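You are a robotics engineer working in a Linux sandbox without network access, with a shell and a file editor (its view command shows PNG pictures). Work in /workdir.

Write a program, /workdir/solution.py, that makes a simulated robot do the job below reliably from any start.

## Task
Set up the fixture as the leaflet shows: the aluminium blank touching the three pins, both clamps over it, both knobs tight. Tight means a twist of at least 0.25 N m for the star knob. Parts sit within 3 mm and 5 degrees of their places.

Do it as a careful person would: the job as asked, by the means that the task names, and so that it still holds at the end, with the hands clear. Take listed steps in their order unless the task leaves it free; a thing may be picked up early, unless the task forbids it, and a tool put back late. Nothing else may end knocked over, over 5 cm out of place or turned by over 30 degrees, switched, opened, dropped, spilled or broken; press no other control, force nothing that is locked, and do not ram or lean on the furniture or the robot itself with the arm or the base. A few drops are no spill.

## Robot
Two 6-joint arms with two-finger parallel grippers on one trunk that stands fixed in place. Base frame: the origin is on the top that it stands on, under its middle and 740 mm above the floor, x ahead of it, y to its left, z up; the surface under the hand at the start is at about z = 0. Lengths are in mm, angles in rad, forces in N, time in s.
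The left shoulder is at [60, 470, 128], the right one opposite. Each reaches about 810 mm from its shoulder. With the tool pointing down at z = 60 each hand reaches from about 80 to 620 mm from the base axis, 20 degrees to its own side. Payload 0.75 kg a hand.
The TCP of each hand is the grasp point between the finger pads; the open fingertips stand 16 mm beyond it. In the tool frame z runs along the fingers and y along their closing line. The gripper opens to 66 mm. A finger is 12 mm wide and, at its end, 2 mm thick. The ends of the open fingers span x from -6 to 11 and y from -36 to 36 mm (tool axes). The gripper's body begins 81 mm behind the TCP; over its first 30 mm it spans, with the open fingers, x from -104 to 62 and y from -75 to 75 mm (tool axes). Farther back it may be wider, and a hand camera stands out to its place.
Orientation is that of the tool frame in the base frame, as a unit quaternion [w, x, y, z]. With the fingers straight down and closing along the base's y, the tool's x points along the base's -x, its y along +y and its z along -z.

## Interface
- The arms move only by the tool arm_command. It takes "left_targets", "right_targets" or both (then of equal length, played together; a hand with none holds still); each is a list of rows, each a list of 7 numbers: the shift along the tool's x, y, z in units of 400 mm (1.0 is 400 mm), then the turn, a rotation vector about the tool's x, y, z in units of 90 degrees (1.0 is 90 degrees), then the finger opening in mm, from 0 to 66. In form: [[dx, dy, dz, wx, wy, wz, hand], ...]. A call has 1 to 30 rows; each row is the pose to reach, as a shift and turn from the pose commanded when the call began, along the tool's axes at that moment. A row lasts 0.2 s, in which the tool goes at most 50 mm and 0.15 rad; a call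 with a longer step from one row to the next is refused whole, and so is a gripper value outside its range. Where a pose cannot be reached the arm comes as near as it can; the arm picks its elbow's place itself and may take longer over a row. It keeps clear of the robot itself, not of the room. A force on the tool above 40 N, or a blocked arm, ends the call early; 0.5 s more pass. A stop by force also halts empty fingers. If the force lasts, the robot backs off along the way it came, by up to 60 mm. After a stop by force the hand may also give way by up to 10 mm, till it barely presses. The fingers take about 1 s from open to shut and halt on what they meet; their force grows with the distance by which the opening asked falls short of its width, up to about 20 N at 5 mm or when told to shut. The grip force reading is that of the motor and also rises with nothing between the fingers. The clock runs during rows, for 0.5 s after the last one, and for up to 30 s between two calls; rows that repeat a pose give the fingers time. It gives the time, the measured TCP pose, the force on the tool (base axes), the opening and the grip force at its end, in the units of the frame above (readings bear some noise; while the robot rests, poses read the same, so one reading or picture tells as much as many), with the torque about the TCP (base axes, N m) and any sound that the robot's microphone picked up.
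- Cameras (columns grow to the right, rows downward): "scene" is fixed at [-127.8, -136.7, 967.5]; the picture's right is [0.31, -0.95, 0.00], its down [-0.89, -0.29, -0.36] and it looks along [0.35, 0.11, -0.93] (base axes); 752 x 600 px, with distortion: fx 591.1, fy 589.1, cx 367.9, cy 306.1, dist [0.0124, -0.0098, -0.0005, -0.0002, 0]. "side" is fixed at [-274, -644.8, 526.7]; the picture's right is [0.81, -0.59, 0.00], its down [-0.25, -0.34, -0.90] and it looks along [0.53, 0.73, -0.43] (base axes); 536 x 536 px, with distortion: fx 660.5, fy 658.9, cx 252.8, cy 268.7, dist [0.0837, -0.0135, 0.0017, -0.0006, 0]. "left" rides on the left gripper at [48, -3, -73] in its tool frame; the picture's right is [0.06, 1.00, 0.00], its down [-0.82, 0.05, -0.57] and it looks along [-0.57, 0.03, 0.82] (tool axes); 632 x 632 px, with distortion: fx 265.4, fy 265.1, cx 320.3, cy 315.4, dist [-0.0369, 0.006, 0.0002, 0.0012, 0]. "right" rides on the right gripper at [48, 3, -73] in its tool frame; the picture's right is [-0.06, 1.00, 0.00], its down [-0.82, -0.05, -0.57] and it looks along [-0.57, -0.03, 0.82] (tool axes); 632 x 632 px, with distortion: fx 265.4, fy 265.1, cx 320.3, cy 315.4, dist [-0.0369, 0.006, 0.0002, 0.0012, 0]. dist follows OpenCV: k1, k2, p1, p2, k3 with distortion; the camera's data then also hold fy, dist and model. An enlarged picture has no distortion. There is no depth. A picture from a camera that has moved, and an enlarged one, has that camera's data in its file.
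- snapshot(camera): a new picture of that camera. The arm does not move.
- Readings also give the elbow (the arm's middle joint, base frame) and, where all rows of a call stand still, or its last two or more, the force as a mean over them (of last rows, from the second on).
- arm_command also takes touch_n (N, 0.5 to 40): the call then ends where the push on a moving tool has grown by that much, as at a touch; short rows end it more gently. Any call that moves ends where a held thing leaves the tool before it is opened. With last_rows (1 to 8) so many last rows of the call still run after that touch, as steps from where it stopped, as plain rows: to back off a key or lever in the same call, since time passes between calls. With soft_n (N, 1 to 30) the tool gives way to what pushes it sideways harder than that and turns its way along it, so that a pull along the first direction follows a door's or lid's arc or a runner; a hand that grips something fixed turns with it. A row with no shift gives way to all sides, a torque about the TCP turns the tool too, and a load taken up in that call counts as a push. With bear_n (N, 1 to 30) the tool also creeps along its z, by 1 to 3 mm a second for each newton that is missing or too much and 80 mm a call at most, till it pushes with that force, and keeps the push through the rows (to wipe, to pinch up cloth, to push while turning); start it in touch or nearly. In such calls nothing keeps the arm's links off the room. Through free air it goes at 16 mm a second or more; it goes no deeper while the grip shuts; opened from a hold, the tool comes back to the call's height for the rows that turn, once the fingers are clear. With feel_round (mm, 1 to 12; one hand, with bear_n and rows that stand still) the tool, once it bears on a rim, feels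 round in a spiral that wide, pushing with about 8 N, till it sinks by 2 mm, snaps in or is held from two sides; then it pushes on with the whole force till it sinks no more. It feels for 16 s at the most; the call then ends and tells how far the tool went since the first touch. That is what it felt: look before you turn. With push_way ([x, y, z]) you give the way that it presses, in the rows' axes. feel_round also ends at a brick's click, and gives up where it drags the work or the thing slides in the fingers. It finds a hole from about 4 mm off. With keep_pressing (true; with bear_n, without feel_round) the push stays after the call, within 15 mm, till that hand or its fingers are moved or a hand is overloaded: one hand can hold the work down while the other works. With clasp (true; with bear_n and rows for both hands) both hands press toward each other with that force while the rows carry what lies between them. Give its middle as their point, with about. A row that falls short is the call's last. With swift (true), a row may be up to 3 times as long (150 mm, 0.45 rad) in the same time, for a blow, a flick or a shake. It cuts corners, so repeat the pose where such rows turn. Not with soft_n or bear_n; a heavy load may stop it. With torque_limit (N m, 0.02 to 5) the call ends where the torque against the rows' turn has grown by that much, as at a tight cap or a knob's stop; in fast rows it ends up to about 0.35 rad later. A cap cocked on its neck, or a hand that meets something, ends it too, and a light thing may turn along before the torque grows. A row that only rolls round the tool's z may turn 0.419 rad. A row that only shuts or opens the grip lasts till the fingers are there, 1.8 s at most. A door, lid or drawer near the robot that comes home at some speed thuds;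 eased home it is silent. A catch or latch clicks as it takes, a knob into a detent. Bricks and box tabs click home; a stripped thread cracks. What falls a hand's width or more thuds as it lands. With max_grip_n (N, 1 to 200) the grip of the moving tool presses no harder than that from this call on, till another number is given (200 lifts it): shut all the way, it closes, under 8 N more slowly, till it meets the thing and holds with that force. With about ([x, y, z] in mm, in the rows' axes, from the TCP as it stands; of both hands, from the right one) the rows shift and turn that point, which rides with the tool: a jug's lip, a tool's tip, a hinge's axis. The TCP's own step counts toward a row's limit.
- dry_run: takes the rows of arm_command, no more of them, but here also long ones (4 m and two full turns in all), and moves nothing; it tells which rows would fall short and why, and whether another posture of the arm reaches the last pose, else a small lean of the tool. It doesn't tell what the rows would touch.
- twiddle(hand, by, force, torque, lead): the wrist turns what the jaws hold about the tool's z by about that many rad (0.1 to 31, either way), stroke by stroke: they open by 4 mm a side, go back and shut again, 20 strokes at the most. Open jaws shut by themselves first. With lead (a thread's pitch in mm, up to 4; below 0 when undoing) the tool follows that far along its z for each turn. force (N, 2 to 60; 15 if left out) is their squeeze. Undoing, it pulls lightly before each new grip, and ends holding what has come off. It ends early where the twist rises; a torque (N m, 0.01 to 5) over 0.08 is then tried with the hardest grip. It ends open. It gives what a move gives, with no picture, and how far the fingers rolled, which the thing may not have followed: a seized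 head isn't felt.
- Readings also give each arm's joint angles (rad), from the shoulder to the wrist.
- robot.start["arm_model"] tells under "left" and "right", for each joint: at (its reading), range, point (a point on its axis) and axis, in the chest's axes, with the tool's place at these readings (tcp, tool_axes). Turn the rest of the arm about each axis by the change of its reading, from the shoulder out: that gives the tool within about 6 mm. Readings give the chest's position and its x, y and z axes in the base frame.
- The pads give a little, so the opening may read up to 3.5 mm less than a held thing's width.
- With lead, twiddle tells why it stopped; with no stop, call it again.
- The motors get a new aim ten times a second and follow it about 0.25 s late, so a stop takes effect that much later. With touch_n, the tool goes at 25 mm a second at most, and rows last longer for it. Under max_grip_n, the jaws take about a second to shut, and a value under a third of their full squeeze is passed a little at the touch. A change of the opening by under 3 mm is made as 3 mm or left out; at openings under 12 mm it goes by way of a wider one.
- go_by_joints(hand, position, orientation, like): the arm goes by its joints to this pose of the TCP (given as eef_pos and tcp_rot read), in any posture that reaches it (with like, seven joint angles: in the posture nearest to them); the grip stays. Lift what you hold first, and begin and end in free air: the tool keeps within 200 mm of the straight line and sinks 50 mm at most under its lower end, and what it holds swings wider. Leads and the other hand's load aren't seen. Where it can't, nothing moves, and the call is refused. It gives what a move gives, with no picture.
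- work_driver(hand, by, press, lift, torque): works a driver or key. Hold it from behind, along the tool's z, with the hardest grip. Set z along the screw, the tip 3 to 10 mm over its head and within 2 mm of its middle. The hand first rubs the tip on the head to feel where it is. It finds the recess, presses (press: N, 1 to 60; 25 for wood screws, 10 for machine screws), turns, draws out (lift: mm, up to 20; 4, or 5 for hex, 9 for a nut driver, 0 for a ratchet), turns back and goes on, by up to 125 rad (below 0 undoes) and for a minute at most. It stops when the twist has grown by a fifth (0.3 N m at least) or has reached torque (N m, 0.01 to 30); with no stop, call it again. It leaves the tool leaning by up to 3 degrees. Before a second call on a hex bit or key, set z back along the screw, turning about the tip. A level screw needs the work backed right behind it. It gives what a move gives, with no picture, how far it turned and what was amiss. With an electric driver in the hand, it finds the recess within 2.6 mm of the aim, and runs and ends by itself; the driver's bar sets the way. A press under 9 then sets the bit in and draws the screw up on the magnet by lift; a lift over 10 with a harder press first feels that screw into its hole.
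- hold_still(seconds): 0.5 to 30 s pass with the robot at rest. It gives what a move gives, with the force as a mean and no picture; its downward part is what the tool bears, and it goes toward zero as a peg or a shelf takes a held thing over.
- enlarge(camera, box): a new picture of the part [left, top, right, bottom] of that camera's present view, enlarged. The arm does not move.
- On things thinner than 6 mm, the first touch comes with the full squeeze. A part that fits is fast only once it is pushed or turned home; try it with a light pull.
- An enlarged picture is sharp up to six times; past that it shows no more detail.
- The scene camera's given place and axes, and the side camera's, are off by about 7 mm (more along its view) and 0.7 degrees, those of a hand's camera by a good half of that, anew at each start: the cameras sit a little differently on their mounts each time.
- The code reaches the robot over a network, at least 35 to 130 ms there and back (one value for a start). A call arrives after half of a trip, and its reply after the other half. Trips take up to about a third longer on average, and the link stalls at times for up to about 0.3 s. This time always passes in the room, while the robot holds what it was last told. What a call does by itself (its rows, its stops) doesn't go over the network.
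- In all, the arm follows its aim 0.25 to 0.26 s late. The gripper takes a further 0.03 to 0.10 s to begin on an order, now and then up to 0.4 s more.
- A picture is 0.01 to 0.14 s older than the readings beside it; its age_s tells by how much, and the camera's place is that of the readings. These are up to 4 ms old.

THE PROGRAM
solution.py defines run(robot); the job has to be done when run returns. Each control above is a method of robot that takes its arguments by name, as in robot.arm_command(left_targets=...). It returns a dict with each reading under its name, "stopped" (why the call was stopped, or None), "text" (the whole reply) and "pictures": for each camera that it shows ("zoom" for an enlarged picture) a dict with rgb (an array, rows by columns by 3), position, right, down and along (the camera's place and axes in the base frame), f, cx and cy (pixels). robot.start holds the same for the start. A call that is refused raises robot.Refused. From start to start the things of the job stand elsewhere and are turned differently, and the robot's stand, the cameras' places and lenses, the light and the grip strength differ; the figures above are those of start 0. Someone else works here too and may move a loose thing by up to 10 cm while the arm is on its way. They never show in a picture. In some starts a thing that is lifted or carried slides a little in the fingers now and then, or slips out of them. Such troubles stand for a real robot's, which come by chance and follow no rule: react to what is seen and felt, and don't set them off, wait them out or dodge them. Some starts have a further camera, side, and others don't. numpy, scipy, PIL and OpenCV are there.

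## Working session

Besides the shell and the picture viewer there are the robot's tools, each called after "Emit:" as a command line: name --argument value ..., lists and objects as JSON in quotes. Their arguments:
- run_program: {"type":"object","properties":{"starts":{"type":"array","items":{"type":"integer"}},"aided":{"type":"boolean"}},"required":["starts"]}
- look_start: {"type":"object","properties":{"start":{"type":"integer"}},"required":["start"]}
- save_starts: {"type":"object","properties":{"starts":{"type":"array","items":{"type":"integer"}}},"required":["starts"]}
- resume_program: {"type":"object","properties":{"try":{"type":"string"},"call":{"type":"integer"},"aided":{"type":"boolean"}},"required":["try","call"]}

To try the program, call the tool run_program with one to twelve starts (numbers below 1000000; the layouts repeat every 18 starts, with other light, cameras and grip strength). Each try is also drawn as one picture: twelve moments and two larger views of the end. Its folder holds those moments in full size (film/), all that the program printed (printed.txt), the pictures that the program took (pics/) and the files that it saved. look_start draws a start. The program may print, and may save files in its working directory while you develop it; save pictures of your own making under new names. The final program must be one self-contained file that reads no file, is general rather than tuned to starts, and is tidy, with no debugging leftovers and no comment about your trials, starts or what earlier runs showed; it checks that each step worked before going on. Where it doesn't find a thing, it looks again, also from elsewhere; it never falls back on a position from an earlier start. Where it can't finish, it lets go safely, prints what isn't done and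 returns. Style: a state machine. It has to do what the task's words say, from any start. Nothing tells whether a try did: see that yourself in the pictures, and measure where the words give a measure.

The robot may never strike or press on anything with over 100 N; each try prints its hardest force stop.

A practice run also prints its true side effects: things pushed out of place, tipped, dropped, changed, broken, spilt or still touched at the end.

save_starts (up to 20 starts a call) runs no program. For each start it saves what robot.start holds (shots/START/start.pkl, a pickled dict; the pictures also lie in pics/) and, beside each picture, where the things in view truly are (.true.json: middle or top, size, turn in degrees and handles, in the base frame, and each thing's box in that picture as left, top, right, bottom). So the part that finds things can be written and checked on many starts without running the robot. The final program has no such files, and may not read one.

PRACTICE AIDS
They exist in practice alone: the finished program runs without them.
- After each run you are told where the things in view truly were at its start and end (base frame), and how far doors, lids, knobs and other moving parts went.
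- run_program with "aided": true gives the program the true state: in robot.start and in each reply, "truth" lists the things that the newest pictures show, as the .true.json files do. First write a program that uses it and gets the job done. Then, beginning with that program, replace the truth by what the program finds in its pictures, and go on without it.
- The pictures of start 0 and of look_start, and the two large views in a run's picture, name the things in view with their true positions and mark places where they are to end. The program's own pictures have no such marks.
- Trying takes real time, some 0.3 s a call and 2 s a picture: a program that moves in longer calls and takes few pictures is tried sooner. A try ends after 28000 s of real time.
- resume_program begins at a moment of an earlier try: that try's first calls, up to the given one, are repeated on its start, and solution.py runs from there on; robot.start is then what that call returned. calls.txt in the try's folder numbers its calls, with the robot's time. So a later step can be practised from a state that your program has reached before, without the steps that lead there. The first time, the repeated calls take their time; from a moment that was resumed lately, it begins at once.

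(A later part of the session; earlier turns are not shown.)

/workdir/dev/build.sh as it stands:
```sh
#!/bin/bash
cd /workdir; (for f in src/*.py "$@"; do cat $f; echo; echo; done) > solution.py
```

```bash
cd /workdir && cat src/50_plate.py src/52_parts.py src/55_rig.py src/60_terrain.py
```

```text
# ---------------------------------------------------------------- finding the plate

def hole_spots(view):
    """The places, at the plate's height, of dark round spots with an even rim."""
    centre, half = view.camera[:2, 3], 330
    chart = np.log(view.chart(centre, half, PLATE_HEIGHT).mean(2) + 6)
    seen = cv2.erode(np.isfinite(chart).astype(np.uint8), np.ones((17, 17))) > 0
    chart = np.nan_to_num(chart)
    y, x = np.mgrid[-10:11, -10:11]
    radius, bearing = np.hypot(x, y), np.arctan2(y, x)

    def mean_over(mask):
        return cv2.filter2D(chart, -1, mask / mask.sum())

    arcs = np.array([mean_over((abs(radius - 8.3) < 1.3) & (np.cos(bearing - k * math.pi / 4) > 0.9))
                     for k in range(8)])
    depth = (arcs.min(0) - mean_over(radius < 3.8) - 0.35 * np.ptp(arcs, axis=0)) * seen
    depth = cv2.GaussianBlur(depth, (0, 0), 1.5)
    rows, columns = np.nonzero((depth == cv2.dilate(depth, np.ones((15, 15)))) & (depth > 0.08))
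    return np.c_[columns, rows] + centre - half


def grow_grid(spots, first, second):
    """The spots that lie on the square grid through two neighbours, and their cells."""
    u = second - first
    grid = np.array([[u[0], -u[1], first[0]], [u[1], u[0], first[1]], [0, 0, 1]])
    for reach in (1, 1, 2, 2, 3, 5, 5):
        places = cv2.perspectiveTransform(spots[None], np.linalg.pinv(grid))[0]
        cells = np.round(places)
        on = (np.abs(places - cells).max(1) < (0.2 if reach < 3 else 0.1)) & (np.abs(cells).max(1) <= reach)
        if on.sum() >= 4 and np.linalg.matrix_rank(cells[on] - cells[on][0]) == 2:
            flat = np.linalg.lstsq(np.c_[cells[on], np.ones(on.sum())], spots[on], rcond=None)[0]
            slanted = cv2.findHomography(cells[on], spots[on])[0] if on.sum() >= 8 else None
            grid = np.r_[flat.T, [Z]] if slanted is None else slanted
    return spots[on], np.c_[30 * cells[on], np.zeros(on.sum())]


def label_match(view, T):
    """How many more of the white labels show than are missing, with the plate at T."""
    patch = np.array([[x, y, 0] for x in range(-3, 4) for y in range(-4, 5)])
    ground = view.colours(view.project(carry(T, HOLES + 15 * X))[None]).mean(-1)
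    shades = view.colours(view.project(carry(T, LABELS[:, None] + patch))).mean(-1)
    shades, ground = shades[np.isfinite(shades).all(1)], ground[np.isfinite(ground)]
    if not len(shades) or not len(ground):
        return 0.0
    dull, bright = np.percentile((shades + 6) / (np.median(ground) + 6), [15, 90], axis=1)
    return np.where((bright > 2.0) & (dull < 1.65), 1, -0.3).sum()


def find_plate(view):
    """The plate's pose, from its grid of holes and its labels; None if they are not plain."""
    spots = hole_spots(view)
    gaps = length(spots[:, None] - spots)
    grids = [grow_grid(spots, spots[i], spots[j]) for i in np.argsort(-(abs(gaps - 36) < 16).sum(1))[:8]
             for j in np.nonzero(abs(gaps[i] - 30) < 6)[0][:2]]
    spots, cells = max(grids, key=lambda grid: len(grid[0]), default=((), ()))
    if len(spots) < 7 or np.linalg.matrix_rank(cells - cells[0]) < 2:
        return None
    pixels = view.project(np.c_[spots, np.full(len(spots), PLATE_HEIGHT)])
    _, spin, place = cv2.solvePnP(cells, pixels, view.matrix, view.dist, flags=cv2.SOLVEPNP_SQPNP)
    grid = view.camera @ pose(place.ravel(), turn(spin))
    guesses = []
    for i, j, quarter in itertools.product(range(-5, 5), range(-5, 5), range(4)):
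        shift = level(30 * i + 15, 30 * j + 15, 0, quarter * math.pi / 2)
        strays = (length(cells[:, None] - carry(shift, HOLES)).min(1) > 1).sum()
        if strays < 2:
            guesses.append((label_match(view, grid @ shift) - 2 * strays, grid @ shift))
    guesses.sort(key=lambda guess: -guess[0])
    if not guesses or guesses[0][0] < 2 or any(guesses[0][0] - other[0] < 1 for other in guesses[1:]):
        return None
    return guesses[0][1] if guesses[0][1][2, 2] > 0.97 else None
# ---------------------------------------------------------------- finding the parts

WORK_AREA = np.array([[-20, -560], [620, 560]])
ON_FLOOR = spread(10, 1.5, 1.5, 12)                 # what is unknown of a part that lies as its rest has it,
PROPPED = spread(10, 8, 15, 12)                     # and of one that may lie on something else


class Find:
    """A part as it was seen: how it rests, where, how free that pose is, and how well it matched."""

    def __init__(self, kind, rest, T, sigma, score):
        self.kind, self.rest, self.pose, self.sigma, self.score = kind, rest, T, sigma, score
        self.place = carry(T, kind.middle)

    def oddness(self, floor):
        """What speaks against it: lying otherwise than upright, propped up, or sunk into the floor."""
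        gap = carry(self.pose, self.kind.body.corners)[:, 2].min() - floor
        return (0.03 * min(self.kind.turnovers[self.rest], 1) + 0.05 * (self.sigma is PROPPED)
                + 0.025 * max(-gap - 2.5, 0) + 0.006 * max(gap - 2.5, 0))


class Blob:
    """A patch of a part's colour, in a window of the picture."""

    def __init__(self, view, kind, mask):
        self.view, self.kind, self.middle = view, kind, np.array([columns.mean(), rows.mean()])
        margin = math.ceil(kind.radius * view.scale(view.ground(self.middle, 15))) + 4
        self.corner = np.array([columns.min(), rows.min()]) - margin
        window = np.s_[rows.min():rows.max() + 2 * margin + 1, columns.min():columns.max() + 2 * margin + 1]
        self.mask, self.open = np.pad(mask, margin)[window], np.pad(view.hidden == 0, margin)[window]
        self.tones = np.stack([np.pad(tone, margin)[window] for tone in view.tones], -1)

    def cover(self, solid, T):
        """The silhouette in the window, less the half pixel all round that painting adds."""
        pixels = self.view.project(carry(T, solid.corners)) - self.corner - 0.5
        painted = solid.paint(np.zeros(self.mask.shape, np.uint8), pixels, self.view.eye(T))
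        return cv2.erode(painted, np.ones((2, 2), np.uint8)) > 0

    def centred(self, T):
        """T, shifted along the floor till the part's silhouette has its middle on the blob's."""
        for _ in range(2):
            rows, columns = np.nonzero(self.cover(self.kind.shown, T) & self.open)
            if len(rows):
                z, middle = carry(T, self.kind.middle)[2], self.corner + [columns.mean(), rows.mean()]
                T = shifted(T, self.view.ground(self.middle, z) - self.view.ground(middle, z))
        return T

    def match(self, T):
        """How well the part at T accounts for the blob, and the rest of its body for what else is there."""
        whole, body = self.cover(self.kind.shown, T), self.cover(self.kind.body, T)
        shown, rest = whole & self.open, body & ~whole & self.open
        score = (shown & self.mask).sum() / (shown | self.mask & ~body).sum()
        around = self.open & ~body & ~self.mask
        if rest.any() and around.any():
            light, warm, _ = (self.tones[rest] - np.median(self.tones[around], 0)).T
            score -= 0.5 * ((abs(warm) < 0.1) & (abs(light) < 0.5)).sum() / body.sum()
        return score * (shown.sum() / max(whole.sum(), 1)) ** 0.25

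    def refine(self, rest, T, sigma):
        """Fits the part to its edges, turning it about its middle."""
        seen = fit(self.view, self.kind, T, sigma, (5, 3, 1.5, 0.8, 0.5), pivot=self.kind.middle)
        return Find(self.kind, rest, seen.pose, sigma, self.match(seen.pose) * (0.6 + 0.4 * seen.score))

    def identify(self, floor):
        """The likeliest way for the part to lie there."""
        kind, guesses = self.kind, []
        x, y, _ = self.view.ground(self.middle, floor + 15)
        for rest, stance in kind.rests.items():
            period = 360 // len(kind.spins) if abs(stance[2, 2]) > 0.999 else 360
            poses = [self.centred(level(x, y, floor, yaw * DEG) @ stance) for yaw in range(0, period, 15)]
            guesses += sorted(((self.match(T), rest, T) for T in poses), key=lambda guess: -guess[0])[:2]
        guesses.sort(key=lambda guess: -guess[0])
        finds = [self.refine(rest, T, sigma) for match, rest, T in guesses if match > guesses[0][0] - 0.15
                 for sigma in (ON_FLOOR, PROPPED)]
        return max(finds, key=lambda find: find.score - find.oddness(floor))


def find_parts(view, kind, floor, near=None, within=math.inf):
    """The parts of that kind in the view, the plainest first. `floor` tells the height under a place."""
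    mask = (kind.shade(*view.tones) & (view.hidden == 0)).astype(np.uint8)
    mask = cv2.morphologyEx(mask, cv2.MORPH_OPEN, np.ones((3, 3), np.uint8))
    mask = cv2.morphologyEx(mask, cv2.MORPH_CLOSE, np.ones((3, 3), np.uint8))
    usual = np.prod(np.sort(np.ptp(kind.shown.corners, axis=0))[1:])
    count, labels, stats, middles = cv2.connectedComponentsWithStats(mask)
    finds = []
    for k in range(1, count):
        place = view.ground(middles[k], 15)
        area = stats[k, cv2.CC_STAT_AREA] / view.scale(place) ** 2
        if (0.25 < area / usual < 2.2 and ((place[:2] > WORK_AREA[0]) & (place[:2] < WORK_AREA[1])).all()
                and (near is None or length((place - near)[:2]) < within)):
            outlines = cv2.findContours((labels == k).astype(np.uint8), cv2.RETR_EXTERNAL, cv2.CHAIN_APPROX_NONE)[0]
            filled = cv2.drawContours(np.zeros_like(mask), outlines, -1, 1, cv2.FILLED) > 0
            finds.append(Blob(view, kind, filled & (view.hidden == 0)).identify(floor(place)))
    return sorted(finds, key=lambda find: -find.score)


def coloured_share(view, kind, T):
    """The share of the part's silhouette that has its colour."""
    shown = (view.silhouette(kind.shown, T) > 0) & (view.hidden == 0)
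    return (kind.shade(*view.tones) & shown).sum() / max(shown.sum(), 1)
# ---------------------------------------------------------------- calibration

def finger_edges(view, solid, T):
    points, tangents = solid.contour(view.eye(T), 1.0)
    tips = points[:, 2] > -20
    return points[tips], tangents[tips], np.tile(DARK, (tips.sum(), 1))


def lever(offset):
    """Takes a step of a pose to the step of another that is fixed to it at this offset."""
    result = np.eye(6)
    result[:3, 3:] = np.cross(np.eye(3), offset).T
    return result


class Rig:
    """A Kalman filter over the joint offsets and camera mounts of both arms and the plate's pose."""

    PLATE_UNKNOWN = spread(100, 0.1, 0.05, 100) ** 2

    def __init__(self, arms):
        self.arms, self.plate = arms, None
        arm_spread = np.r_[np.array([1.2, 1.2, 1.2, 3, 1.5, 1.5]) * DEG, spread(3.5, 3.5, 0.45, 0.45)]
        self.covariance = np.diag(np.r_[np.tile(arm_spread, 2) ** 2, self.PLATE_UNKNOWN])

    def slope(self, arm, point):
        """How a pose that the arm's camera sees at the point changes with the filter's state."""
        first, tool = 12 * self.arms.index(arm), arm.tool
        slope = np.zeros((6, 30))
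        slope[:, first:first + 6] = arm.chain.twists(arm.q, point)
        slope[:, first + 6:first + 12] = lever(point - carry(tool, arm.mount[:3, 3])) @ np.kron(np.eye(2), tool[:3, :3])
        return slope

    def update(self, slope, miss, weight, noise):
        weight = np.linalg.solve(np.eye(6) + weight @ noise, weight)
        self.covariance = np.linalg.inv(np.linalg.inv(self.covariance) + slope.T @ weight @ slope)
        change = -self.covariance @ slope.T @ weight @ miss
        for arm, (offsets, step) in zip(self.arms, change[:24].reshape(2, 2, 6)):
            arm.chain.offsets += offsets
            arm.mount = moved(arm.mount, step)
        if self.plate is not None:
            self.plate = moved(self.plate, change[24:])

    def see_fingers(self, arm, picture):
        """Learns the camera's place on the gripper from the open fingertips, if they show well."""
        bare = View(picture, arm.tool @ arm.mount)
        seen = fit(bare, fingers(arm.width), arm.tool, spread(4, 4, 0.5, 0.5), (8, 5, 3, 1.5, 0.8, 0.5),
                   edges=finger_edges)
        if seen.score < 0.85:
            return False
        slope = self.slope(arm, arm.tool[:3, 3])
        slope[:, :6] = slope[:, 12:18] = 0
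        self.update(slope, step_between(arm.tool, seen.pose), seen.weight, np.diag(spread(0.3, 0.5, 1, 1) ** 2))
        return True

    def forget_plate(self, T):
        self.plate = level(*T[:2, 3], PLATE_HEIGHT, yaw_of(T))
        self.covariance[24:], self.covariance[:, 24:] = 0, 0
        self.covariance[24:, 24:] = np.diag(self.PLATE_UNKNOWN)

    def see_plate(self, arm, seen):
        """Takes in a sighting of the plate. One that lies far off means that the plate has been moved."""
        place = seen.pose[:3, 3]
        slope = self.slope(arm, place)
        slope[:, 24:] = -np.eye(6)
        arm_noise = lever(place - arm.tool[:3, 3]) * spread(0.5, 0.5, 0.2, 0.1)
        noise = arm_noise @ arm_noise.T
        expected = slope @ self.covariance @ slope.T + noise + np.linalg.inv(seen.weight + np.eye(6) / 1e4)
        miss = None if self.plate is None else step_between(self.plate, seen.pose)
        if miss is None or miss @ np.linalg.solve(expected, miss) > 50:
            self.forget_plate(seen.pose)
        self.update(slope, step_between(self.plate, seen.pose), seen.weight, noise)
# ---------------------------------------------------------------- what is in the way

CELL = 2.0
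MAP_CORNER = np.array([-160.0, -720.0])
MAP_PLACES = np.stack(np.meshgrid(np.arange(470), np.arange(720), indexing="ij"), -1) * CELL + MAP_CORNER
CLUTTER_HEIGHT = 38.0                               # assumed for whatever is not the bare table
LEAFLET_ZONE, LEAFLET_SLOPE, LEAFLET_HEIGHT = 400.0, 2.0, 270.0
POST = ((55, 45), (46, 70), (34, 110), (26, 600))   # the radius and height of each tier
ARM_BASE = ((105, 20), (65, 80), (48, 170))
RADII = np.array([0, 2, 4, 7, 10, 15, 22])          # the clearances that are told apart
NOTHING = -100.0


def disc(radius):
    size = 2 * round(radius / CELL) + 1
    return cv2.getStructuringElement(cv2.MORPH_ELLIPSE, (size, size))


def cells(points):
    index = np.round((np.asarray(points)[..., :2] - MAP_CORNER) / CELL).astype(int)
    return tuple(np.moveaxis(np.clip(index, 0, np.array(MAP_PLACES.shape[:2]) - 1), -1, 0))


class Terrain:
    """Height maps of the table: `firm` has what is known, `loose` also whatever was not seen to be bare."""

    def __init__(self, arms):
        self.clutter = np.ones(MAP_PLACES.shape[:2], bool)
        self.robot = np.full(self.clutter.shape, NOTHING, np.float32)
        for centre, tiers in [(np.zeros(2), POST)] + [(arm.chain.shoulder[:2], ARM_BASE) for arm in arms]:
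            for radius, height in tiers:
                self.robot[length(MAP_PLACES - centre) < radius] = height
        self.build([])

    def see(self, view, known, around=None):
        """Clears what shows as bare table or as a known solid. Around a place, a close view also adds clutter."""
        bare = is_table(*view.tones)
        for solid, T in known:
            bare |= cv2.dilate(view.silhouette(solid, T), disc(5 * view.scale(T[:3, 3]))) > 0
        shown = np.where(view.hidden > 0, 0, np.where(bare, 1, 2)).astype(np.uint8)
        places = np.dstack([MAP_PLACES, np.zeros(self.clutter.shape)])
        pixels = np.clip(view.project(places), -1e4, 1e4).astype(np.float32)
        shown = cv2.remap(shown, pixels, None, cv2.INTER_NEAREST)
        shown[unit(view.camera[:3, 3] - places)[..., 2] < 0.55] = 0
        if around is not None:
            shown[length(MAP_PLACES - around[:2]) > 90] = 0
            self.clutter |= cv2.morphologyEx((shown == 2).astype(np.uint8), cv2.MORPH_OPEN, disc(2)) > 0
        self.clutter &= shown != 1

    def build(self, known):
        """Makes the maps, with a copy grown by each of the radii. Broad clutter at the back is a leaflet."""
        clutter = cv2.morphologyEx(self.clutter.astype(np.uint8), cv2.MORPH_OPEN, disc(2))
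        back = clutter * (MAP_PLACES[..., 0] > LEAFLET_ZONE)
        self.leaflets = cv2.morphologyEx(back, cv2.MORPH_OPEN, np.ones((65, 65), np.uint8)) > 0
        rise = np.minimum(np.cumsum(self.leaflets, 0) * CELL * LEAFLET_SLOPE + 20, LEAFLET_HEIGHT)
        firm = np.maximum(self.robot, np.where(self.leaflets, rise, NOTHING)).astype(np.float32)
        for corners in (carry(T, piece) for solid, T in known for piece in solid.pieces):
            hull = cv2.convexHull(np.stack(cells(corners)[::-1], -1).astype(np.int32))
            firm = np.maximum(firm, cv2.fillConvexPoly(np.full_like(firm, NOTHING), hull, corners[:, 2].max()))
        loose = np.maximum(firm, np.where(clutter & ~self.leaflets, CLUTTER_HEIGHT, NOTHING)).astype(np.float32)
        self.firm, self.loose = (np.array([cv2.dilate(heights, disc(radius)) for radius in RADII])
                                 for heights in (firm, loose))
        self.space = CELL * cv2.distanceTransform((loose < 0).astype(np.uint8), cv2.DIST_L2, 5)

    @staticmethod
    def clearance(maps, points):
        """How far each point is from anything on the maps; below 0, how deep it is in it."""
        return np.minimum(RADII[:, None], points[:, 2] - maps[(slice(None), *cells(points))]).max(0)
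```

```bash
cd /workdir && cat src/65_plan.py; dev/build.sh dev/trace.py
```

```text
# ---------------------------------------------------------------- planning

MOST_TILT = 66 * DEG
RELAY_COST = 5.0                                    # of putting a part down to take it anew
SPOTS = np.array(list(itertools.product(range(110, 471, 20), range(-380, 381, 20))), float)
GRIPPER_POINTS = GRIPPER.frame(10)


@functools.cache
def hand_points(opening):
    """Points on the fingers and the gripper, and the distance that each is to keep beyond the bare minimum."""
    points = np.r_[fingers(opening).frame(4), GRIPPER_POINTS]
    return points, np.where(points[:, 2] < -55, 8.0, 0.0)


def over_floor(G, floor):
    """The tool pose, raised a little if the fingertips would touch the floor."""
    return up(G, np.clip(floor + 2.5 - carry(G, fingers(0).corners)[:, 2].min(), 0, 5))


def crowding(clearance):
    return 10 * math.exp(-clearance / 2.5) if clearance > 0 else 10 - 0.2 * clearance


def stretch(arm, places):
    """A rough cost of working at these places with the arm."""
    distance = length(places - arm.chain.shoulder[:2])
    return np.exp((distance - 560) / 30) + np.exp((230 - distance) / 30)


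class Planner:
    """Chooses poses and ways for the hands by their costs."""

    def __init__(self, arms, rig, terrain):
        self.arms, self.rig, self.terrain = arms, rig, terrain

    def floor(self, place):
        on_plate = (np.abs(carry(inverse(self.rig.plate), place)[:2]) < PLATE_HALF).all()
        return PLATE_HEIGHT if on_plate else 0.0

    def effort(self, arm, T, opening, rise=35.0):
        """How awkward it is to come down to the tool pose from `rise` above it; infinite if it cannot be."""
        tilt = angle_between(T[:3, 2], -Z)
        if tilt > MOST_TILT:
            return math.inf
        q, spare = arm.chain.backward(up(T, rise))
        if spare < 5 or arm.chain.room(q) < 0.12 or q[4] < 0.25:
            return math.inf
        points, margins = hand_points(opening)
        points = carry(T, points)
        firm, loose = ((Terrain.clearance(maps, points) - margins).min()
                       for maps in (self.terrain.firm, self.terrain.loose))
        if firm < 0 or (points[:, 2] - margins).min() < 0:
            return math.inf
        return (1.2 * (tilt / (30 * DEG)) ** 2 + crowding(loose) + 2 * math.exp(-spare / 25)
                + 3 * math.exp((170 - length(arm.chain.outward(T))) / 30) + 0.3 * (q[5] / 2.5) ** 4)

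    def viewpoint(self, arm, place, distance, roll):
        """A tool pose from which the camera looks down on the place, with about that roll."""
        aside = unit(np.cross(place - arm.chain.shoulder, Z))
        rotations = [turn(aside * tilt * DEG) @ down(yaw * DEG)
                     for tilt in (0, 15, 30, -15, -30) for yaw in range(0, 360, 20)]
        poses = [pose(place - rotation @ [30, 0, distance], rotation) for rotation in rotations]
        costs = [self.effort(arm, T, OPEN, 0) + 0.5 * abs(arm.chain.backward(T)[0][5] - roll) for T in poses]
        return next((T for _, T in cheapest(costs, poses)[:8] if arm.reaches(T)), None)

    def seats(self, arm, step, grip, held):
        """The step's seats that the arm can take the part to, as (cost, seat), the best first."""
        costs, plate = [], self.rig.plate
        for seat in step.seats:
            T = plate @ seat @ inverse(held)
            facing = T[:3, 0] @ (plate[:3, 3] - T[:3, 3]) / 80
            costs.append(self.effort(arm, T, grip.release, 60) + 0.3 * (1 - facing))
        return cheapest(costs, step.seats)

    def seat_costs(self, step):
        """The cost of seating the part, for each arm and each grip that can."""
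        return {(arm, grip): cost for arm in self.arms for grip in step.kind.grips if grip.seats
                for cost, _ in self.seats(arm, step, grip, grip.held)[:1]}

    def stances(self, find, spin, held):
        """The ways to put the part down that the grip allows, as (cost of what is left to do, stance)."""
        kind, now = find.kind, find.kind.turnovers[find.rest]
        stances = {rest: stance @ spin if rest == find.rest else stance for rest, stance in kind.rests.items()
                   if rest == find.rest or kind.turnovers[rest] < now}
        tilts = {rest: angle_between((stance @ inverse(held))[:3, 2], -Z) for rest, stance in stances.items()}
        return cheapest([3 * RELAY_COST * kind.turnovers[rest] + 1.2 * (tilt / (30 * DEG)) ** 2
                         if tilt < MOST_TILT else math.inf for rest, tilt in tilts.items()], stances.values())

    def put_down(self, arm, step, grip, held, stances, receiver):
        """A free place on the table for the part, handy for the receiver; None if there is none."""
        merits = (np.maximum(step.kind.radius + 35 - self.terrain.space[cells(SPOTS)], 0) / 6
                  + stretch(receiver, SPOTS) + stretch(arm, SPOTS) / 4 + length(SPOTS - arm.tool[:2, 3]) / 500)
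        spots = [k for k in np.argsort(merits) if self.terrain.space[cells(SPOTS[k])] > step.kind.radius + 8][:16]
        seat = self.rig.plate @ step.seats[0]
        for _, stance in stances:
            places = [(k, level(*SPOTS[k], 0, yaw * DEG) @ stance) for k in spots for yaw in range(0, 360, 30)]
            costs = [merits[k] + self.effort(arm, T @ inverse(held), grip.release)
                     + 0.2 * abs(wrap(yaw_of(T) - yaw_of(seat), 2 * math.pi / len(step.seats))) for k, T in places]
            for _, (_, T) in cheapest(costs, places)[:4]:
                if arm.reaches(T @ inverse(held)):
                    return T
        return None

    def grasp(self, step, find, shunned):
        """The best way to take the part, to its seat or else to a better place; None if there is none."""
        seating = self.seat_costs(step)
        if not seating:
            return None
        (seater, _), least = min(seating.items(), key=lambda item: item[1])
        plans, costs = [], []
        for arm, grip, spin in itertools.product(self.arms, find.kind.grips, find.kind.spins):
            plan = Plan(arm, grip, find, spin, self.floor(find.place))
            cost = self.effort(arm, plan.goal, grip.opening) if abs(plan.goal[2, 1]) < 0.4 else math.inf
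            if cost < math.inf:
                plan.stances, plan.receiver = self.stances(find, spin, grip.held), arm if plan.turns_over else seater
                relay = least + RELAY_COST + min([cost for cost, _ in plan.stances], default=math.inf)
                plan.direct = seating.get((arm, grip), math.inf) < relay
                plans.append(plan)
                costs.append(cost + min(seating.get((arm, grip), math.inf), relay) + 4 * sum(map(plan.like, shunned)))
        for _, plan in cheapest(costs, plans)[:25]:
            if plan.arm.reaches(plan.goal) and (plan.direct or self.put_down(
                    plan.arm, step, plan.grip, plan.grip.held, plan.stances, plan.receiver) is not None):
                return plan
        return None

    def free_rolls(self, arm, T):
        """The least and the most roll that the hand can turn to from the tool pose."""
        q, ends = arm.chain.backward(T)[0], []
        for step in (-0.1, 0.1):
            roll = q[5]
            while self.effort(arm, arm.chain.forward(np.r_[q[:5], roll + step]), SCREWING.opening, 0) < math.inf:
                roll += step
            ends.append(roll)
        return ends

    def route(self, arm, goal, load):
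        """The poses that lead to the goal as low and as straight as is clear. `load`: points of what is held."""
        points, margins = hand_points(arm.opening or 30.0)
        points, margins = np.r_[points, load], np.r_[margins, np.zeros(len(load))]
        start, chain, best = arm.tool, arm.chain, (math.inf, None)
        middle = unit((start[:3, 3] + goal[:3, 3]) / 2 * [1, 1, 0] - chain.shoulder * [1, 1, 0] + 60 * X)
        for detour, height in itertools.product((False, True), (0, 75, 100, 130, 170, 220)):
            poses = [self.raised(arm, start, height), self.raised(arm, goal, height), goal]
            if detour:
                hub = chain.backward(pose(chain.shoulder * [1, 1, 0] + 330 * middle + max(height, 130) * Z, down(0)))[0]
                poses[1:1] = [chain.forward(np.r_[hub[:5], chain.backward(T)[0][5]]) for T in poses[:2]]
            harm = 0.0
            for q in chain.path(arm.q, poses, 25.0):
                T = chain.forward(q)
                placed = carry(T, points)
                clearance = (np.minimum(Terrain.clearance(self.terrain.loose, placed), placed[:, 2]) - margins).min()
                harm += (max(10 - clearance, 0) ** 2 + 3000 * max(0.05 - chain.room(q), 0)
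                         + 2 * max(160 - length(chain.outward(T)), 0))
            best = min(best, (harm + 0.1 * height + 30 * detour, poses), key=lambda way: way[0])
            if harm < 1:
                break
        return best[1]

    @staticmethod
    def raised(arm, T, height):
        """The pose lifted to that height, and drawn in as far as it takes to reach it."""
        if height > T[2, 3]:
            T = up(T, height - T[2, 3])
            T = shifted(T, -1.2 * max(6 - arm.chain.backward(T)[1], 0) * unit(arm.chain.outward(T)))
        return T


class Plan:
    """A way to take a part. `goal` is the tool's pose; unless `direct`, the part is put down on the way."""

    def __init__(self, arm, grip, find, spin, floor):
        self.arm, self.grip, self.turns_over = arm, grip, find.kind.turnovers[find.rest] >= 1
        self.part = find.pose @ spin
        self.goal = over_floor(self.part @ inverse(grip.held), floor)
        self.direct, self.stances, self.receiver = True, [], arm

    def follow(self, find, floor):
        """Keeps the grip, for the part as it is seen now."""
        self.part = min((find.pose @ spin for spin in find.kind.spins),
                        key=lambda T: length(step_between(self.part, T)[3:]))
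        self.goal = over_floor(self.part @ inverse(self.grip.held), floor)

    def like(self, other):
        step = step_between(self.goal, other.goal)
        return self.arm is other.arm and length(step[:3]) < 25 and length(step[3:]) < 25 * DEG


def cheapest(costs, things):
    """The things of finite cost, as (cost, thing), the cheapest first."""
    return sorted(((cost, thing) for cost, thing in zip(costs, things) if cost < math.inf), key=lambda pair: pair[0])
```

Emit:
run_program --starts '[12]'

```text
start 12: the program ran to its end; ended at 449 s after 281 calls; force stops 0; side effects: none; picture: runs/016_start12/film.png
truly, at the start (base frame, mm): fixture plate middle [269.0, -33.0, 32.0], turned 89.0 degrees; locating pin middle [123.0, -120.0, 19.0], turned 107.0 degrees; locating pin middle [428.0, 154.0, 19.0], turned -131.0 degrees; locating pin middle [435.0, -185.0, 19.0], turned -8.0 degrees; aluminium blank middle [351.0, 246.0, 10.0], turned -103.0 degrees; strap clamp middle [249.0, -365.0, 7.0], turned -64.0 degrees; strap clamp middle [389.0, -363.0, 7.0], turned -169.0 degrees; star knob middle [177.0, -251.0, 11.0], turned -176.0 degrees; star knob middle [406.0, -98.0, 11.0], turned 122.0 degrees; pin rack middle [248.0, 160.0, 9.0], turned -90.0 degrees; clamp rest middle [275.0, -245.0, 14.0], turned -90.0 degrees; fixture leaflet middle [600.0, -80.0, 133.0], turned -94.0 degrees; brass thumb nut middle [328.0, 380.0, 8.0], turned -90.0 degrees; flanged bush middle [248.0, 380.0, 11.0], turned -90.0 degrees; brass thumb nut middle [338.0, 445.0, 8.0], turned -90.0 degrees; steel roller middle [268.0, 461.0, 20.0], turned -90.0 degrees
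truly, at the end (base frame, mm): fixture plate middle [269.0, -33.0, 32.0], turned 89.0 degrees; locating pin middle [224.0, -18.0, 22.0], turned -166.0 degrees; locating pin middle [428.0, 154.0, 19.0], turned -131.0 degrees; locating pin middle [223.0, -77.0, 22.0], turned 68.0 degrees; aluminium blank middle [351.0, 246.0, 10.0], turned -103.0 degrees; strap clamp middle [249.0, -365.0, 7.0], turned -64.0 degrees; strap clamp middle [389.0, -363.0, 7.0], turned -169.0 degrees; star knob middle [177.0, -251.0, 11.0], turned -176.0 degrees; star knob middle [406.0, -98.0, 11.0], turned 122.0 degrees; steel roller middle [268.0, 461.0, 20.0], turned -90.0 degrees; steel roller middle [268.0, 497.0, 20.0], turned -90.0 degrees; steel roller middle [228.0, 461.0, 20.0], turned -90.0 degrees; steel roller middle [228.0, 497.0, 20.0], turned -90.0 degrees; steel roller middle [268.0, 533.0, 20.0], turned -90.0 degrees; steel roller middle [228.0, 533.0, 20.0], turned -90.0 degrees; steel roller middle [268.0, 569.0, 20.0], turned -90.0 degrees
Not done: pin in B1 (the part is not where it was)
Not done: blank against the pins
Not done: clamp on D3
Not done: clamp on B6
Not done: knob tight on D3
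Not done: knob tight on B6
```

```bash
cd /workdir && ls runs/016_start12 | head -80; cat runs/016_start12/out.txt | cut -c1-220 | head -230
```

```text
calls.txt
film
film.png
log.pkl
map0019.png
map0029.png
map0041.png
n0046_find.jpg
n0050_find.jpg
n0064_load.jpg
n0067_load.jpg
n0070_load.jpg
n0091_seated_pin.jpg
n0098_find.jpg
n0103_find.jpg
n0107_find.jpg
n0111_find.jpg
n0124_load.jpg
n0127_load.jpg
n0132_load.jpg
n0148_seated_pin.jpg
n0153_find.jpg
n0157_find.jpg
n0163_find.jpg
n0167_find.jpg
n0175_find.jpg
n0179_find.jpg
n0186_find.jpg
n0190_find.jpg
n0199_find.jpg
n0203_find.jpg
n0211_find.jpg
n0215_find.jpg
n0220_find.jpg
n0225_find.jpg
n0234_find.jpg
n0240_find.jpg
n0244_find.jpg
n0248_find.jpg
n0255_find.jpg
n0259_find.jpg
n0269_find.jpg
n0275_find.jpg
n0279_find.jpg
out.txt
pics
printed.txt
solution.py
[0] == SURVEY  left t=0
[3]  fingers True
[3]  plate 0.99 568 [272.6 -20.    8.5]
[5]  fingers True
[5]  no plate
[7]  fingers True
[7]  plate 0.98 327 [ 3.8 -2.9 -4.7 -0.7  0.4 -0.3]
[9]  fingers True
[9]  no plate
[12]  fingers True
[12]  plate 0.99 568 [ 8.9 10.1 -1.2 -0.3  0.2 -3.3]
[14]  fingers False
[14]  no plate
[16]  fingers False
[16]  no plate
[18]  fingers True
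[18]  no plate
[18] == CALIBRATE  right t=22
[21]  plate 0.95 585 [ 1.6 -0.7  1.7 -0.1 -0.2 -0.1]
[24]  plate 0.88 616 [-0.   0.3 -0.1  0.  -0.1 -0.1]
[28]  plate 0.91 624 [ 1.  -0.4  0.2 -0.1  0.3 -0. ]
[33]  plate 0.93 594 [-1.3  0.7  1.4  0.1  0.3 -0.1]
[36]  plate 0.90 626 [-0.2 -1.1  0.4  0.1  0.1 -0.1]
[40]  plate 0.89 625 [ 0.3  0.1  0.3  0.3  0.3 -0.1]
[40] == NEXT  left t=65
[40] == LOCATE pin in A2 left t=65
[40]  parts pin [('upright', 437, -190, 24, 0.92, 'P'), ('upright', 433, 151, 23, 0.8, 'P'), ('side', 344, 511, 7, 0.62, 'P'), ('upright', 339, 432, 24, 0.58, 'P')]
[40]  parts pin [('upright', 431, 153, 25, 0.69, ''), ('upright', 341, 434, 24, 0.58, 'P'), ('upright', 334, 374, 25, 0.5, '')]
[40]  parts pin [('side', 450, 145, 8, 0.87, ''), ('upright', 322, 371, 25, 0.63, 'P')]
[40]  parts pin [('upright', 337, 443, 25, 0.61, ''), ('upright', 328, 382, 25, 0.6, ''), ('upright', 339, 507, 25, 0.56, '')]
[40]  parts pin [('upright', 434, -190, 25, 0.7, '')]
[40]  parts pin [('upright', 437, -186, 19, 0.79, 'P')]
[40]  parts pin [('upright', 434, -190, 23, 0.79, 'P'), ('upright', 124, -122, 23, 0.69, 'P')]
[40]  parts pin []
[46]  parts pin [('upright', 436, -189, 23, 0.87, 'P')]
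[46] == GRASP pin in A2 right t=80
[47]  plan right direct w 16 tilt 3 at [ 435.5 -185.6   34.9] q [ 0.7  0.5  1.5  0.   1.1 -0.9] effort 0.1
[50]  parts pin [('upright', 436, -189, 24, 0.75, '')]
[53]  settle 3 [ 0.   0.9 -0.5]
[61]  press 8 [ 0.2 -0.2  0.1] strain 0.0 F [1.6 0.7 2.1]
[61]  settle 0 [ 0.2 -0.2  1.1]
[64]  load 1.00 [ 0.2  0.2 -0.1  0.   0.7 -0. ] vs plan [ 0.2  0.1  0.3 -0.4  1.2 -0.1] w 14.8
[64] == SEAT pin in A2 right t=105
[67]  load 1.00 [-0.3 -0.   0.1  0.1 -0.6 -0. ] vs plan [-0.1  0.1  0.4 -0.3  0.6 -0.1] w 14.8
[67]  plate 0.82 612 [ 0.7 -0.1  0.   0.1  0.1 -0.1]
[69]  settle 2 [ 0.5  0.3 -0.4]
[70]  load 1.00 [ 0.3  0.1 -0.  -0.1  0.5 -0. ] vs plan [ 0.1  0.2  0.4 -0.4  1.1 -0.1] w 14.8
[70]  plate 0.69 712 [ 0.6 -0.4  0.   0.   0.2 -0. ]
[76]  settle 6 [-0.1  0.1  0.1]
[79]  press 3 [-0.6 -0.3 -0.7] strain 0.3 F [-3.1 -5.7  0.2]
[87]  press 8 [-0.5  0.4  0.3] strain 7.0 F [-3.2 -2.  15. ]
[90] == VERIFY pin in A2 right t=138
[91]  plate 0.72 475 [ 0.1 -0.1 -0.2  0.1  0.   0. ]
[91]  seated pin in A2 0.81 share 0.81 [-1.   0.4 -2.7  0.1  0.4 -0.5] True
[91] == NEXT pin in A2 right t=138
[91] == LOCATE pin in A4 right t=138
[98]  parts pin [('upright', 433, 152, 24, 0.68, '')]
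[98] == LOCATE pin in A4 left t=153
[103]  parts pin [('upright', 126, -120, 18, 0.93, 'P')]
[103] == GRASP pin in A4 right t=162
[104]  plan right direct w 16 tilt 5 at [ 125.4 -117.3   30.2] q [ 1.4  0.2  2.1 -0.   0.8 -0.1] effort 0.1
[107]  parts pin [('upright', 125, -121, 23, 0.79, '')]
[107] == GRASP pin in A4 right t=169
[108]  plan right direct w 16 tilt 0 at [ 126.2 -117.7   35.2] q [1.4 0.2 2.  0.  0.9 0.1] effort 0.0
[111]  parts pin [('upright', 126, -122, 24, 0.71, '')]
[113]  settle 2 [ 0.3 -0.4 -0.2]
[121]  press 8 [-0.1 -0.5  0. ] strain 0.0 F [0.2 0.6 3.1]
[121]  settle 0 [-0.1 -0.5  1. ]
[124]  load 1.00 [-0.1 -0.3  0.2  0.  -0.8  0. ] vs plan [-1.1  0.1  0.5  0.  -0.4  0.1] w 14.8
[124] == SEAT pin in A4 right t=192
[127]  load 1.00 [ 0.2 -0.1  0.   0.   0.3  0. ] vs plan [-0.9 -0.1  0.5  0.1 -0.1  0.1] w 14.8
[127]  plate 0.87 521 [ 0.5  0.1 -0.  -0.2 -0.1  0.1]
[131]  settle 4 [-0.6 -0.8 -0.5]
[132]  load 0.92 [-0.5 -0.2  0.1  0.2 -0.7  0. ] vs plan [-1.4 -0.2  0.6  0.2 -0.8  0.1] w 14.8
[132]  plate 0.74 712 [ 0.2 -0.3 -0.2  0.  -0.1 -0. ]
[136]  settle 4 [-0.4  0.4  1.1]
[139]  press 3 [-0.5  0.4  0.4] strain 0.0 F [0.6 1.  1.4]
[144]  press 5 [0.4 0.6 2.5] strain 6.8 F [-1.   1.1 13.1]
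[147] == VERIFY pin in A4 right t=223
[148]  plate 0.79 499 [ 0.5 -0.  -0.   0.  -0.1 -0. ]
[148]  seated pin in A4 0.73 share 0.78 [-0.7  0.2 -1.6  0.5  0.6 -0.2] True
[148] == NEXT pin in A4 right t=223
[148] == LOCATE pin in B1 right t=223
[153]  parts pin [('upright', 325, 377, 66, 0.97, 'P'), ('upright', 341, 438, 25, 0.52, ''), ('upright', 342, 497, 25, 0.5, '')]
[153] == GRASP pin in B1 left t=233
[154]  plan left direct w 16 tilt 8 at [323.4 375.2  78.1] q [ 0.3 -0.1  2.2  0.1  1.1 -2. ] effort 0.3
[157]  parts pin [('upright', 339, 391, 54, 0.87, 'P')]
[157] == GRASP pin in B1 left t=243
[158] dry left hand would fall short: row 6, 7 (row 6: joint 6 at its end (1 is at the shoulder); short by 3.0 mm and 2.059 rad; another posture of the arm reac
[159] dry left hand would fall short: row 6, 7 (row 6: joint 6 at its end (1 is at the shoulder); short by 3.0 mm and 2.059 rad; another posture of the arm reac
[160]  plan left direct w 16 tilt 8 at [342.6 394.6  65.3] q [ 0.2 -0.1  2.3  0.2  1.   0.6] effort 0.2
[163]  parts pin [('upright', 324, 379, 55, 0.96, 'P')]
[163] == GRASP pin in B1 left t=253
[164]  plan left direct w 16 tilt 7 at [321.2 377.6  66.8] q [ 0.3 -0.1  2.3  0.1  1.  -2.2] effort 0.4
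[167]  parts pin [('upright', 339, 390, 52, 0.94, 'P')]
[167] == GRASP pin in B1 left t=264
[168] dry left hand would fall short: row 6, 7 (row 6: joint 6 at its end (1 is at the shoulder); short by 4.0 mm and 2.077 rad; another posture of the arm reac
[169] dry left hand would fall short: row 6, 7 (row 6: joint 6 at its end (1 is at the shoulder); short by 4.0 mm and 2.077 rad; another posture of the arm reac
[170] dry left hand would fall short: row 5, 6, 7 (row 5: joint 6 at its end (1 is at the shoulder); short by 4.0 mm and 2.234 rad; another posture of the arm r
[171] dry left hand would fall short: row 5, 6, 7 (row 5: joint 6 at its end (1 is at the shoulder); short by 4.0 mm and 2.234 rad; another posture of the arm r
[172]  plan left direct w 16 tilt 11 at [342.5 394.2  63.1] q [ 0.1 -0.1  2.3  0.2  0.9  0.5] effort 0.3
[175]  parts pin [('upright', 324, 378, 54, 0.96, 'P')]
[175] == GRASP pin in B1 left t=275
[176]  plan left direct w 16 tilt 7 at [321.3 380.6  66.2] q [ 0.4 -0.1  2.3 -0.2  1.   2.7] effort 0.6
[179]  parts pin [('upright', 338, 367, 51, 0.81, 'P')]
[179] == GRASP pin in B1 left t=284
[180] dry left hand would fall short: row 6, 7 (row 6: joint 6 at its end (1 is at the shoulder); short by 3.0 mm and 2.443 rad; another posture of the arm reac
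[181] dry left hand would fall short: row 6, 7 (row 6: joint 6 at its end (1 is at the shoulder); short by 3.0 mm and 2.443 rad; another posture of the arm reac
[182]  plan left direct w 16 tilt 8 at [340.5 362.4  62. ] q [ 0.5 -0.   2.2 -0.2  1.  -0.2] effort 0.2
[186]  parts pin [('upright', 325, 380, 53, 0.95, 'P')]
[186] == GRASP pin in B1 left t=296
[187]  plan left direct w 16 tilt 9 at [322.4 382.   65.6] q [ 0.4 -0.1  2.3 -0.2  1.   2.5] effort 0.5
[190]  parts pin [('upright', 337, 366, 49, 0.78, 'P')]
[190] == GRASP pin in B1 left t=306
[191] dry left hand would fall short: row 6, 7 (row 6: joint 6 at its end (1 is at the shoulder); short by 3.0 mm and 2.199 rad; another posture of the arm reac
[192] dry left hand would fall short: row 6, 7 (row 6: joint 6 at its end (1 is at the shoulder); short by 3.0 mm and 2.199 rad; another posture of the arm reac
[193] dry left hand would fall short: row 5, 6, 7 (row 5: joint 6 at its end (1 is at the shoulder); short by 4.0 mm and 2.374 rad; another posture of the arm r
[194] dry left hand would fall short: row 5, 6, 7 (row 5: joint 6 at its end (1 is at the shoulder); short by 4.0 mm and 2.374 rad; another posture of the arm r
[195]  plan left direct w 16 tilt 13 at [336.6 360.2  60.6] q [ 0.5 -0.1  2.3 -0.3  0.9 -0.4] effort 0.4
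[199]  parts pin [('upright', 324, 382, 52, 0.79, 'P')]
[199] == GRASP pin in B1 left t=318
[200]  plan left direct w 16 tilt 10 at [322.5 384.2  64.8] q [ 0.5 -0.1  2.3 -0.3  1.   2.2] effort 0.5
[203]  parts pin [('upright', 331, 366, 48, 0.77, 'P')]
[203] == GRASP pin in B1 left t=328
[204] dry left hand would fall short: row 6, 7 (row 6: joint 6 at its end (1 is at the shoulder); short by 3.0 mm and 2.269 rad; another posture of the arm reac
[205] dry left hand would fall short: row 6, 7 (row 6: joint 6 at its end (1 is at the shoulder); short by 3.0 mm and 2.269 rad; another posture of the arm reac
[206] dry left hand would fall short: row 6, 7 (row 6: joint 6 at its end (1 is at the shoulder); short by 3.0 mm and 1.798 rad; another posture of the arm reac
[207] dry left hand would fall short: row 6, 7 (row 6: joint 6 at its end (1 is at the shoulder); short by 3.0 mm and 1.798 rad; another posture of the arm reac
[208]  plan left direct w 16 tilt 17 at [330.8 360.2  59.2] q [ 0.6 -0.1  2.3 -0.4  0.9 -0.2] effort 0.5
[211]  parts pin [('upright', 324, 382, 50, 0.87, 'P')]
[211] == GRASP pin in B1 left t=338
[212]  plan left direct w 16 tilt 8 at [318.8 381.2  61.5] q [ 0.3 -0.2  2.4  0.1  0.8 -2.5] effort 0.6
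[215]  parts pin [('upright', 341, 389, 53, 0.81, 'P')]
[215] == GRASP pin in B1 left t=347
[216]  plan left direct w 16 tilt 6 at [343.4 390.   65.8] q [ 0.3 -0.1  2.3 -0.1  0.9  0.9] effort 0.2
[220]  parts pin [('upright', 324, 374, 49, 0.87, 'P')]
[220] == GRASP pin in B1 left t=359
[221]  plan left direct w 16 tilt 7 at [319.6 373.   61.2] q [ 0.3 -0.2  2.4  0.1  0.9 -2.4] effort 0.5
[225]  parts pin [('upright', 341, 387, 53, 0.97, 'P')]
[225] == GRASP pin in B1 left t=371
[226] dry left hand would fall short: row 6, 7 (row 6: joint 6 at its end (1 is at the shoulder); short by 4.0 mm and 2.217 rad; another posture of the arm reac
[227] dry left hand would fall short: row 6, 7 (row 6: joint 6 at its end (1 is at the shoulder); short by 4.0 mm and 2.217 rad; another posture of the arm reac
[228] dry left hand would fall short: row 5, 6, 7 (row 5: joint 6 at its end (1 is at the shoulder); short by 4.0 mm and 2.374 rad; another posture of the arm r
[229] dry left hand would fall short: row 5, 6, 7 (row 5: joint 6 at its end (1 is at the shoulder); short by 4.0 mm and 2.374 rad; another posture of the arm r
[230]  plan left direct w 16 tilt 8 at [343.9 388.6  65.2] q [ 0.3 -0.1  2.3 -0.   0.8  0.5] effort 0.2
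[234]  parts pin []
[234] !! Trouble the part is not where it was
[234] == RECOVER pin in B1 left t=382
[236] == NEXT pin in B1 left t=385
[236] == LOCATE pin in B1 left t=385
[240]  parts pin []
[240] == LOCATE pin in B1 left t=389
[244]  parts pin [('upright', 340, 457, 61, 0.92, 'P'), ('upright', 340, 504, 63, 0.9, 'P')]
[244] == GRASP pin in B1 left t=393
[245]  plan left direct w 16 tilt 10 at [338.3 506.   75.3] q [ 0.  -0.1  2.2 -0.2  1.1  2.2] effort 0.4
[248]  parts pin [('upright', 351, 498, 47, 0.72, 'P')]
[248] == GRASP pin in B1 left t=402
[249] dry left hand would fall short: row 6, 7 (row 6: joint 6 at its end (1 is at the shoulder); short by 2.0 mm and 1.868 rad; another posture of the arm reac
[250] dry left hand would fall short: row 6, 7 (row 6: joint 6 at its end (1 is at the shoulder); short by 2.0 mm and 1.868 rad; another posture of the arm reac
[251]  plan left direct w 16 tilt 12 at [352.3 492.2  58.5] q [ 0.1 -0.1  2.3 -0.3  0.9 -0.8] effort 0.3
[255]  parts pin [('upright', 337, 511, 54, 0.96, 'P')]
[255] == GRASP pin in B1 left t=413
[256]  plan left direct w 16 tilt 10 at [335.  513.4  66.8] q [-0.  -0.1  2.3 -0.3  1.   2. ] effort 0.4
[259]  parts pin [('upright', 347, 495, 54, 0.88, 'P')]
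[259] == GRASP pin in B1 left t=424
[260] dry left hand would fall short: row 6, 7 (row 6: joint 6 at its end (1 is at the shoulder); short by 2.0 mm and 1.623 rad; another posture of the arm reac
[261] dry left hand would fall short: row 6, 7 (row 6: joint 6 at its end (1 is at the shoulder); short by 2.0 mm and 1.623 rad; another posture of the arm reac
[262] dry left hand would fall short: row 6, 7 (row 6: joint 6 at its end (1 is at the shoulder); short by 2.0 mm and 2.059 rad; another posture of the arm reac
[263] dry left hand would fall short: row 6, 7 (row 6: joint 6 at its end (1 is at the shoulder); short by 2.0 mm and 2.059 rad; another posture of the arm reac
[264] dry left hand would fall short: row 5, 6, 7 (row 5: joint 6 at its end (1 is at the shoulder); short by 2.0 mm and 1.85 rad; another posture of the arm re
[265] dry left hand would fall short: row 5, 6, 7 (row 5: joint 6 at its end (1 is at the shoulder); short by 2.0 mm and 1.85 rad; another posture of the arm re
[266]  plan left direct w 16 tilt 19 at [347.7 488.4  65. ] q [ 0.1 -0.2  2.4 -0.4  0.8 -0.4] effort 0.8
[269]  parts pin [('upright', 341, 509, 25, 0.52, '')]
[269] !! Trouble the part is not where it was
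[269] == RECOVER pin in B1 left t=434
[271] == NEXT pin in B1 left t=437
[271] == LOCATE pin in B1 left t=437
[275]  parts pin [('upright', 334, 387, 25, 0.59, ''), ('upright', 340, 448, 25, 0.52, ''), ('side', 344, 510, 8, 0.47, '')]
[275] == LOCATE pin in B1 left t=441
[279]  parts pin [('upright', 339, 431, 66, 0.89, 'P'), ('upright', 344, 500, 25, 0.54, ''), ('upright', 330, 379, 25, 0.47, '')]
[279] == GRASP pin in B1 left t=445
[279] == GIVE_UP pin in B1 left t=445
[281] cpu 67
```

View /workdir/runs/016_start12/film.png

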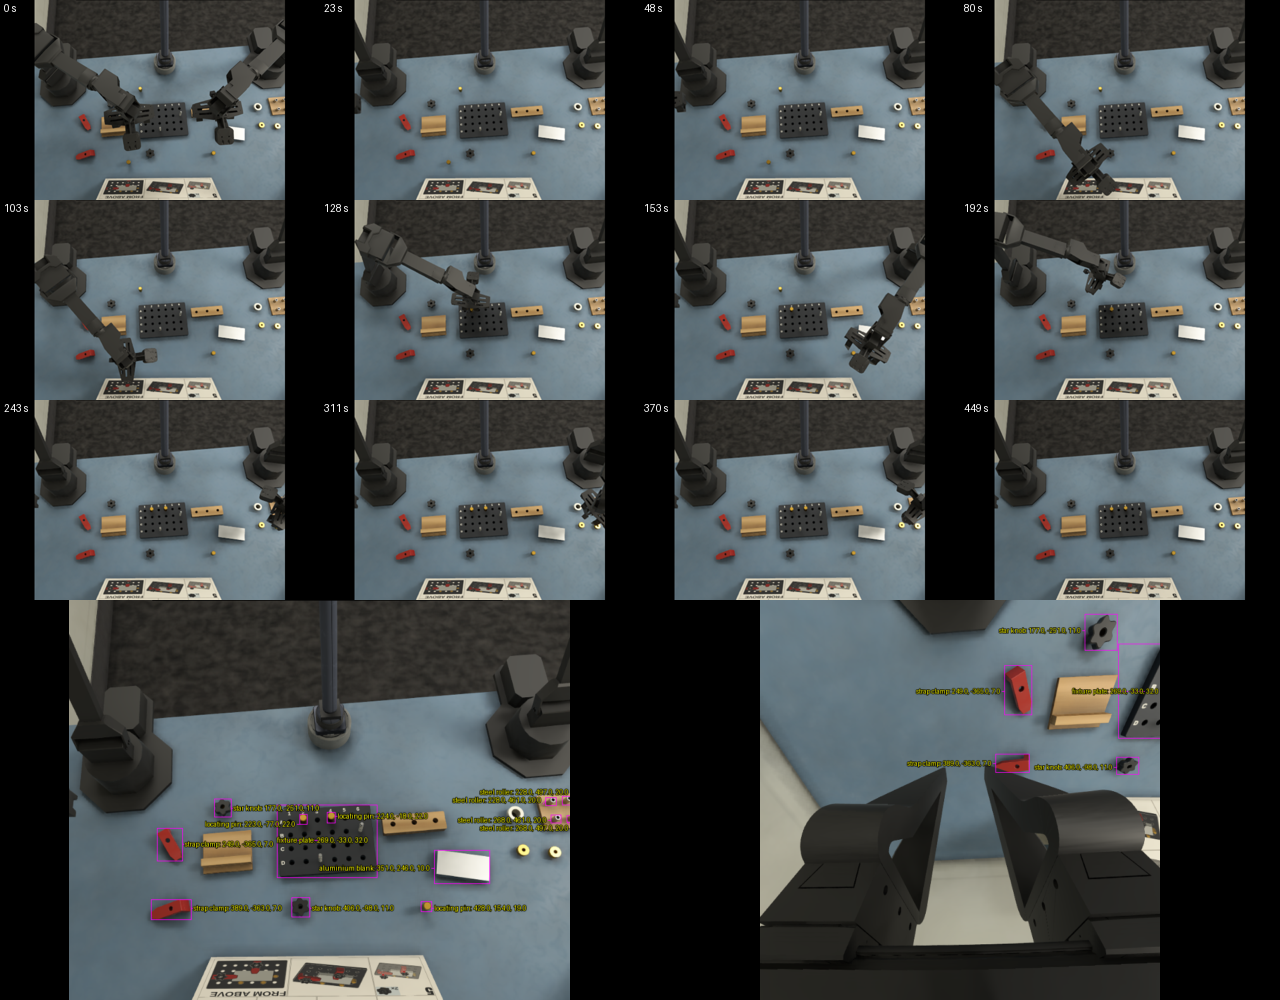

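```bash
cd /workdir/runs/016_start12 && cat ../../tmp/grid.py; python3 ../../tmp/grid.py ../../tmp/g.png 3 560 n0046_find.jpg n0050_find.jpg n0098_find.jpg n0107_find.jpg n0153_find.jpg n0163_find.jpg
```

```text
import sys, cv2, numpy as np
def grid(files,out,cols=2,size=None):
    ims=[cv2.imread(f) if isinstance(f,str) else f for f in files]
    if size: ims=[cv2.resize(i,None,fx=size/max(i.shape[:2]),fy=size/max(i.shape[:2]),interpolation=cv2.INTER_AREA) for i in ims]
    h=max(i.shape[0] for i in ims);w=max(i.shape[1] for i in ims)
    rows=(len(ims)+cols-1)//cols
    o=np.zeros((rows*h,cols*w,3),np.uint8)
    for k,i in enumerate(ims):
        i=i.copy()
        if isinstance(files[k],str): cv2.putText(i,files[k].split('/')[-1][:-4],(5,18),0,0.55,(0,255,255),2)
        o[k//cols*h:k//cols*h+i.shape[0],k%cols*w:k%cols*w+i.shape[1]]=i
    cv2.imwrite(out,o)
if __name__=='__main__':
    grid(sys.argv[4:],sys.argv[1],int(sys.argv[2]),int(sys.argv[3]) or None)
```

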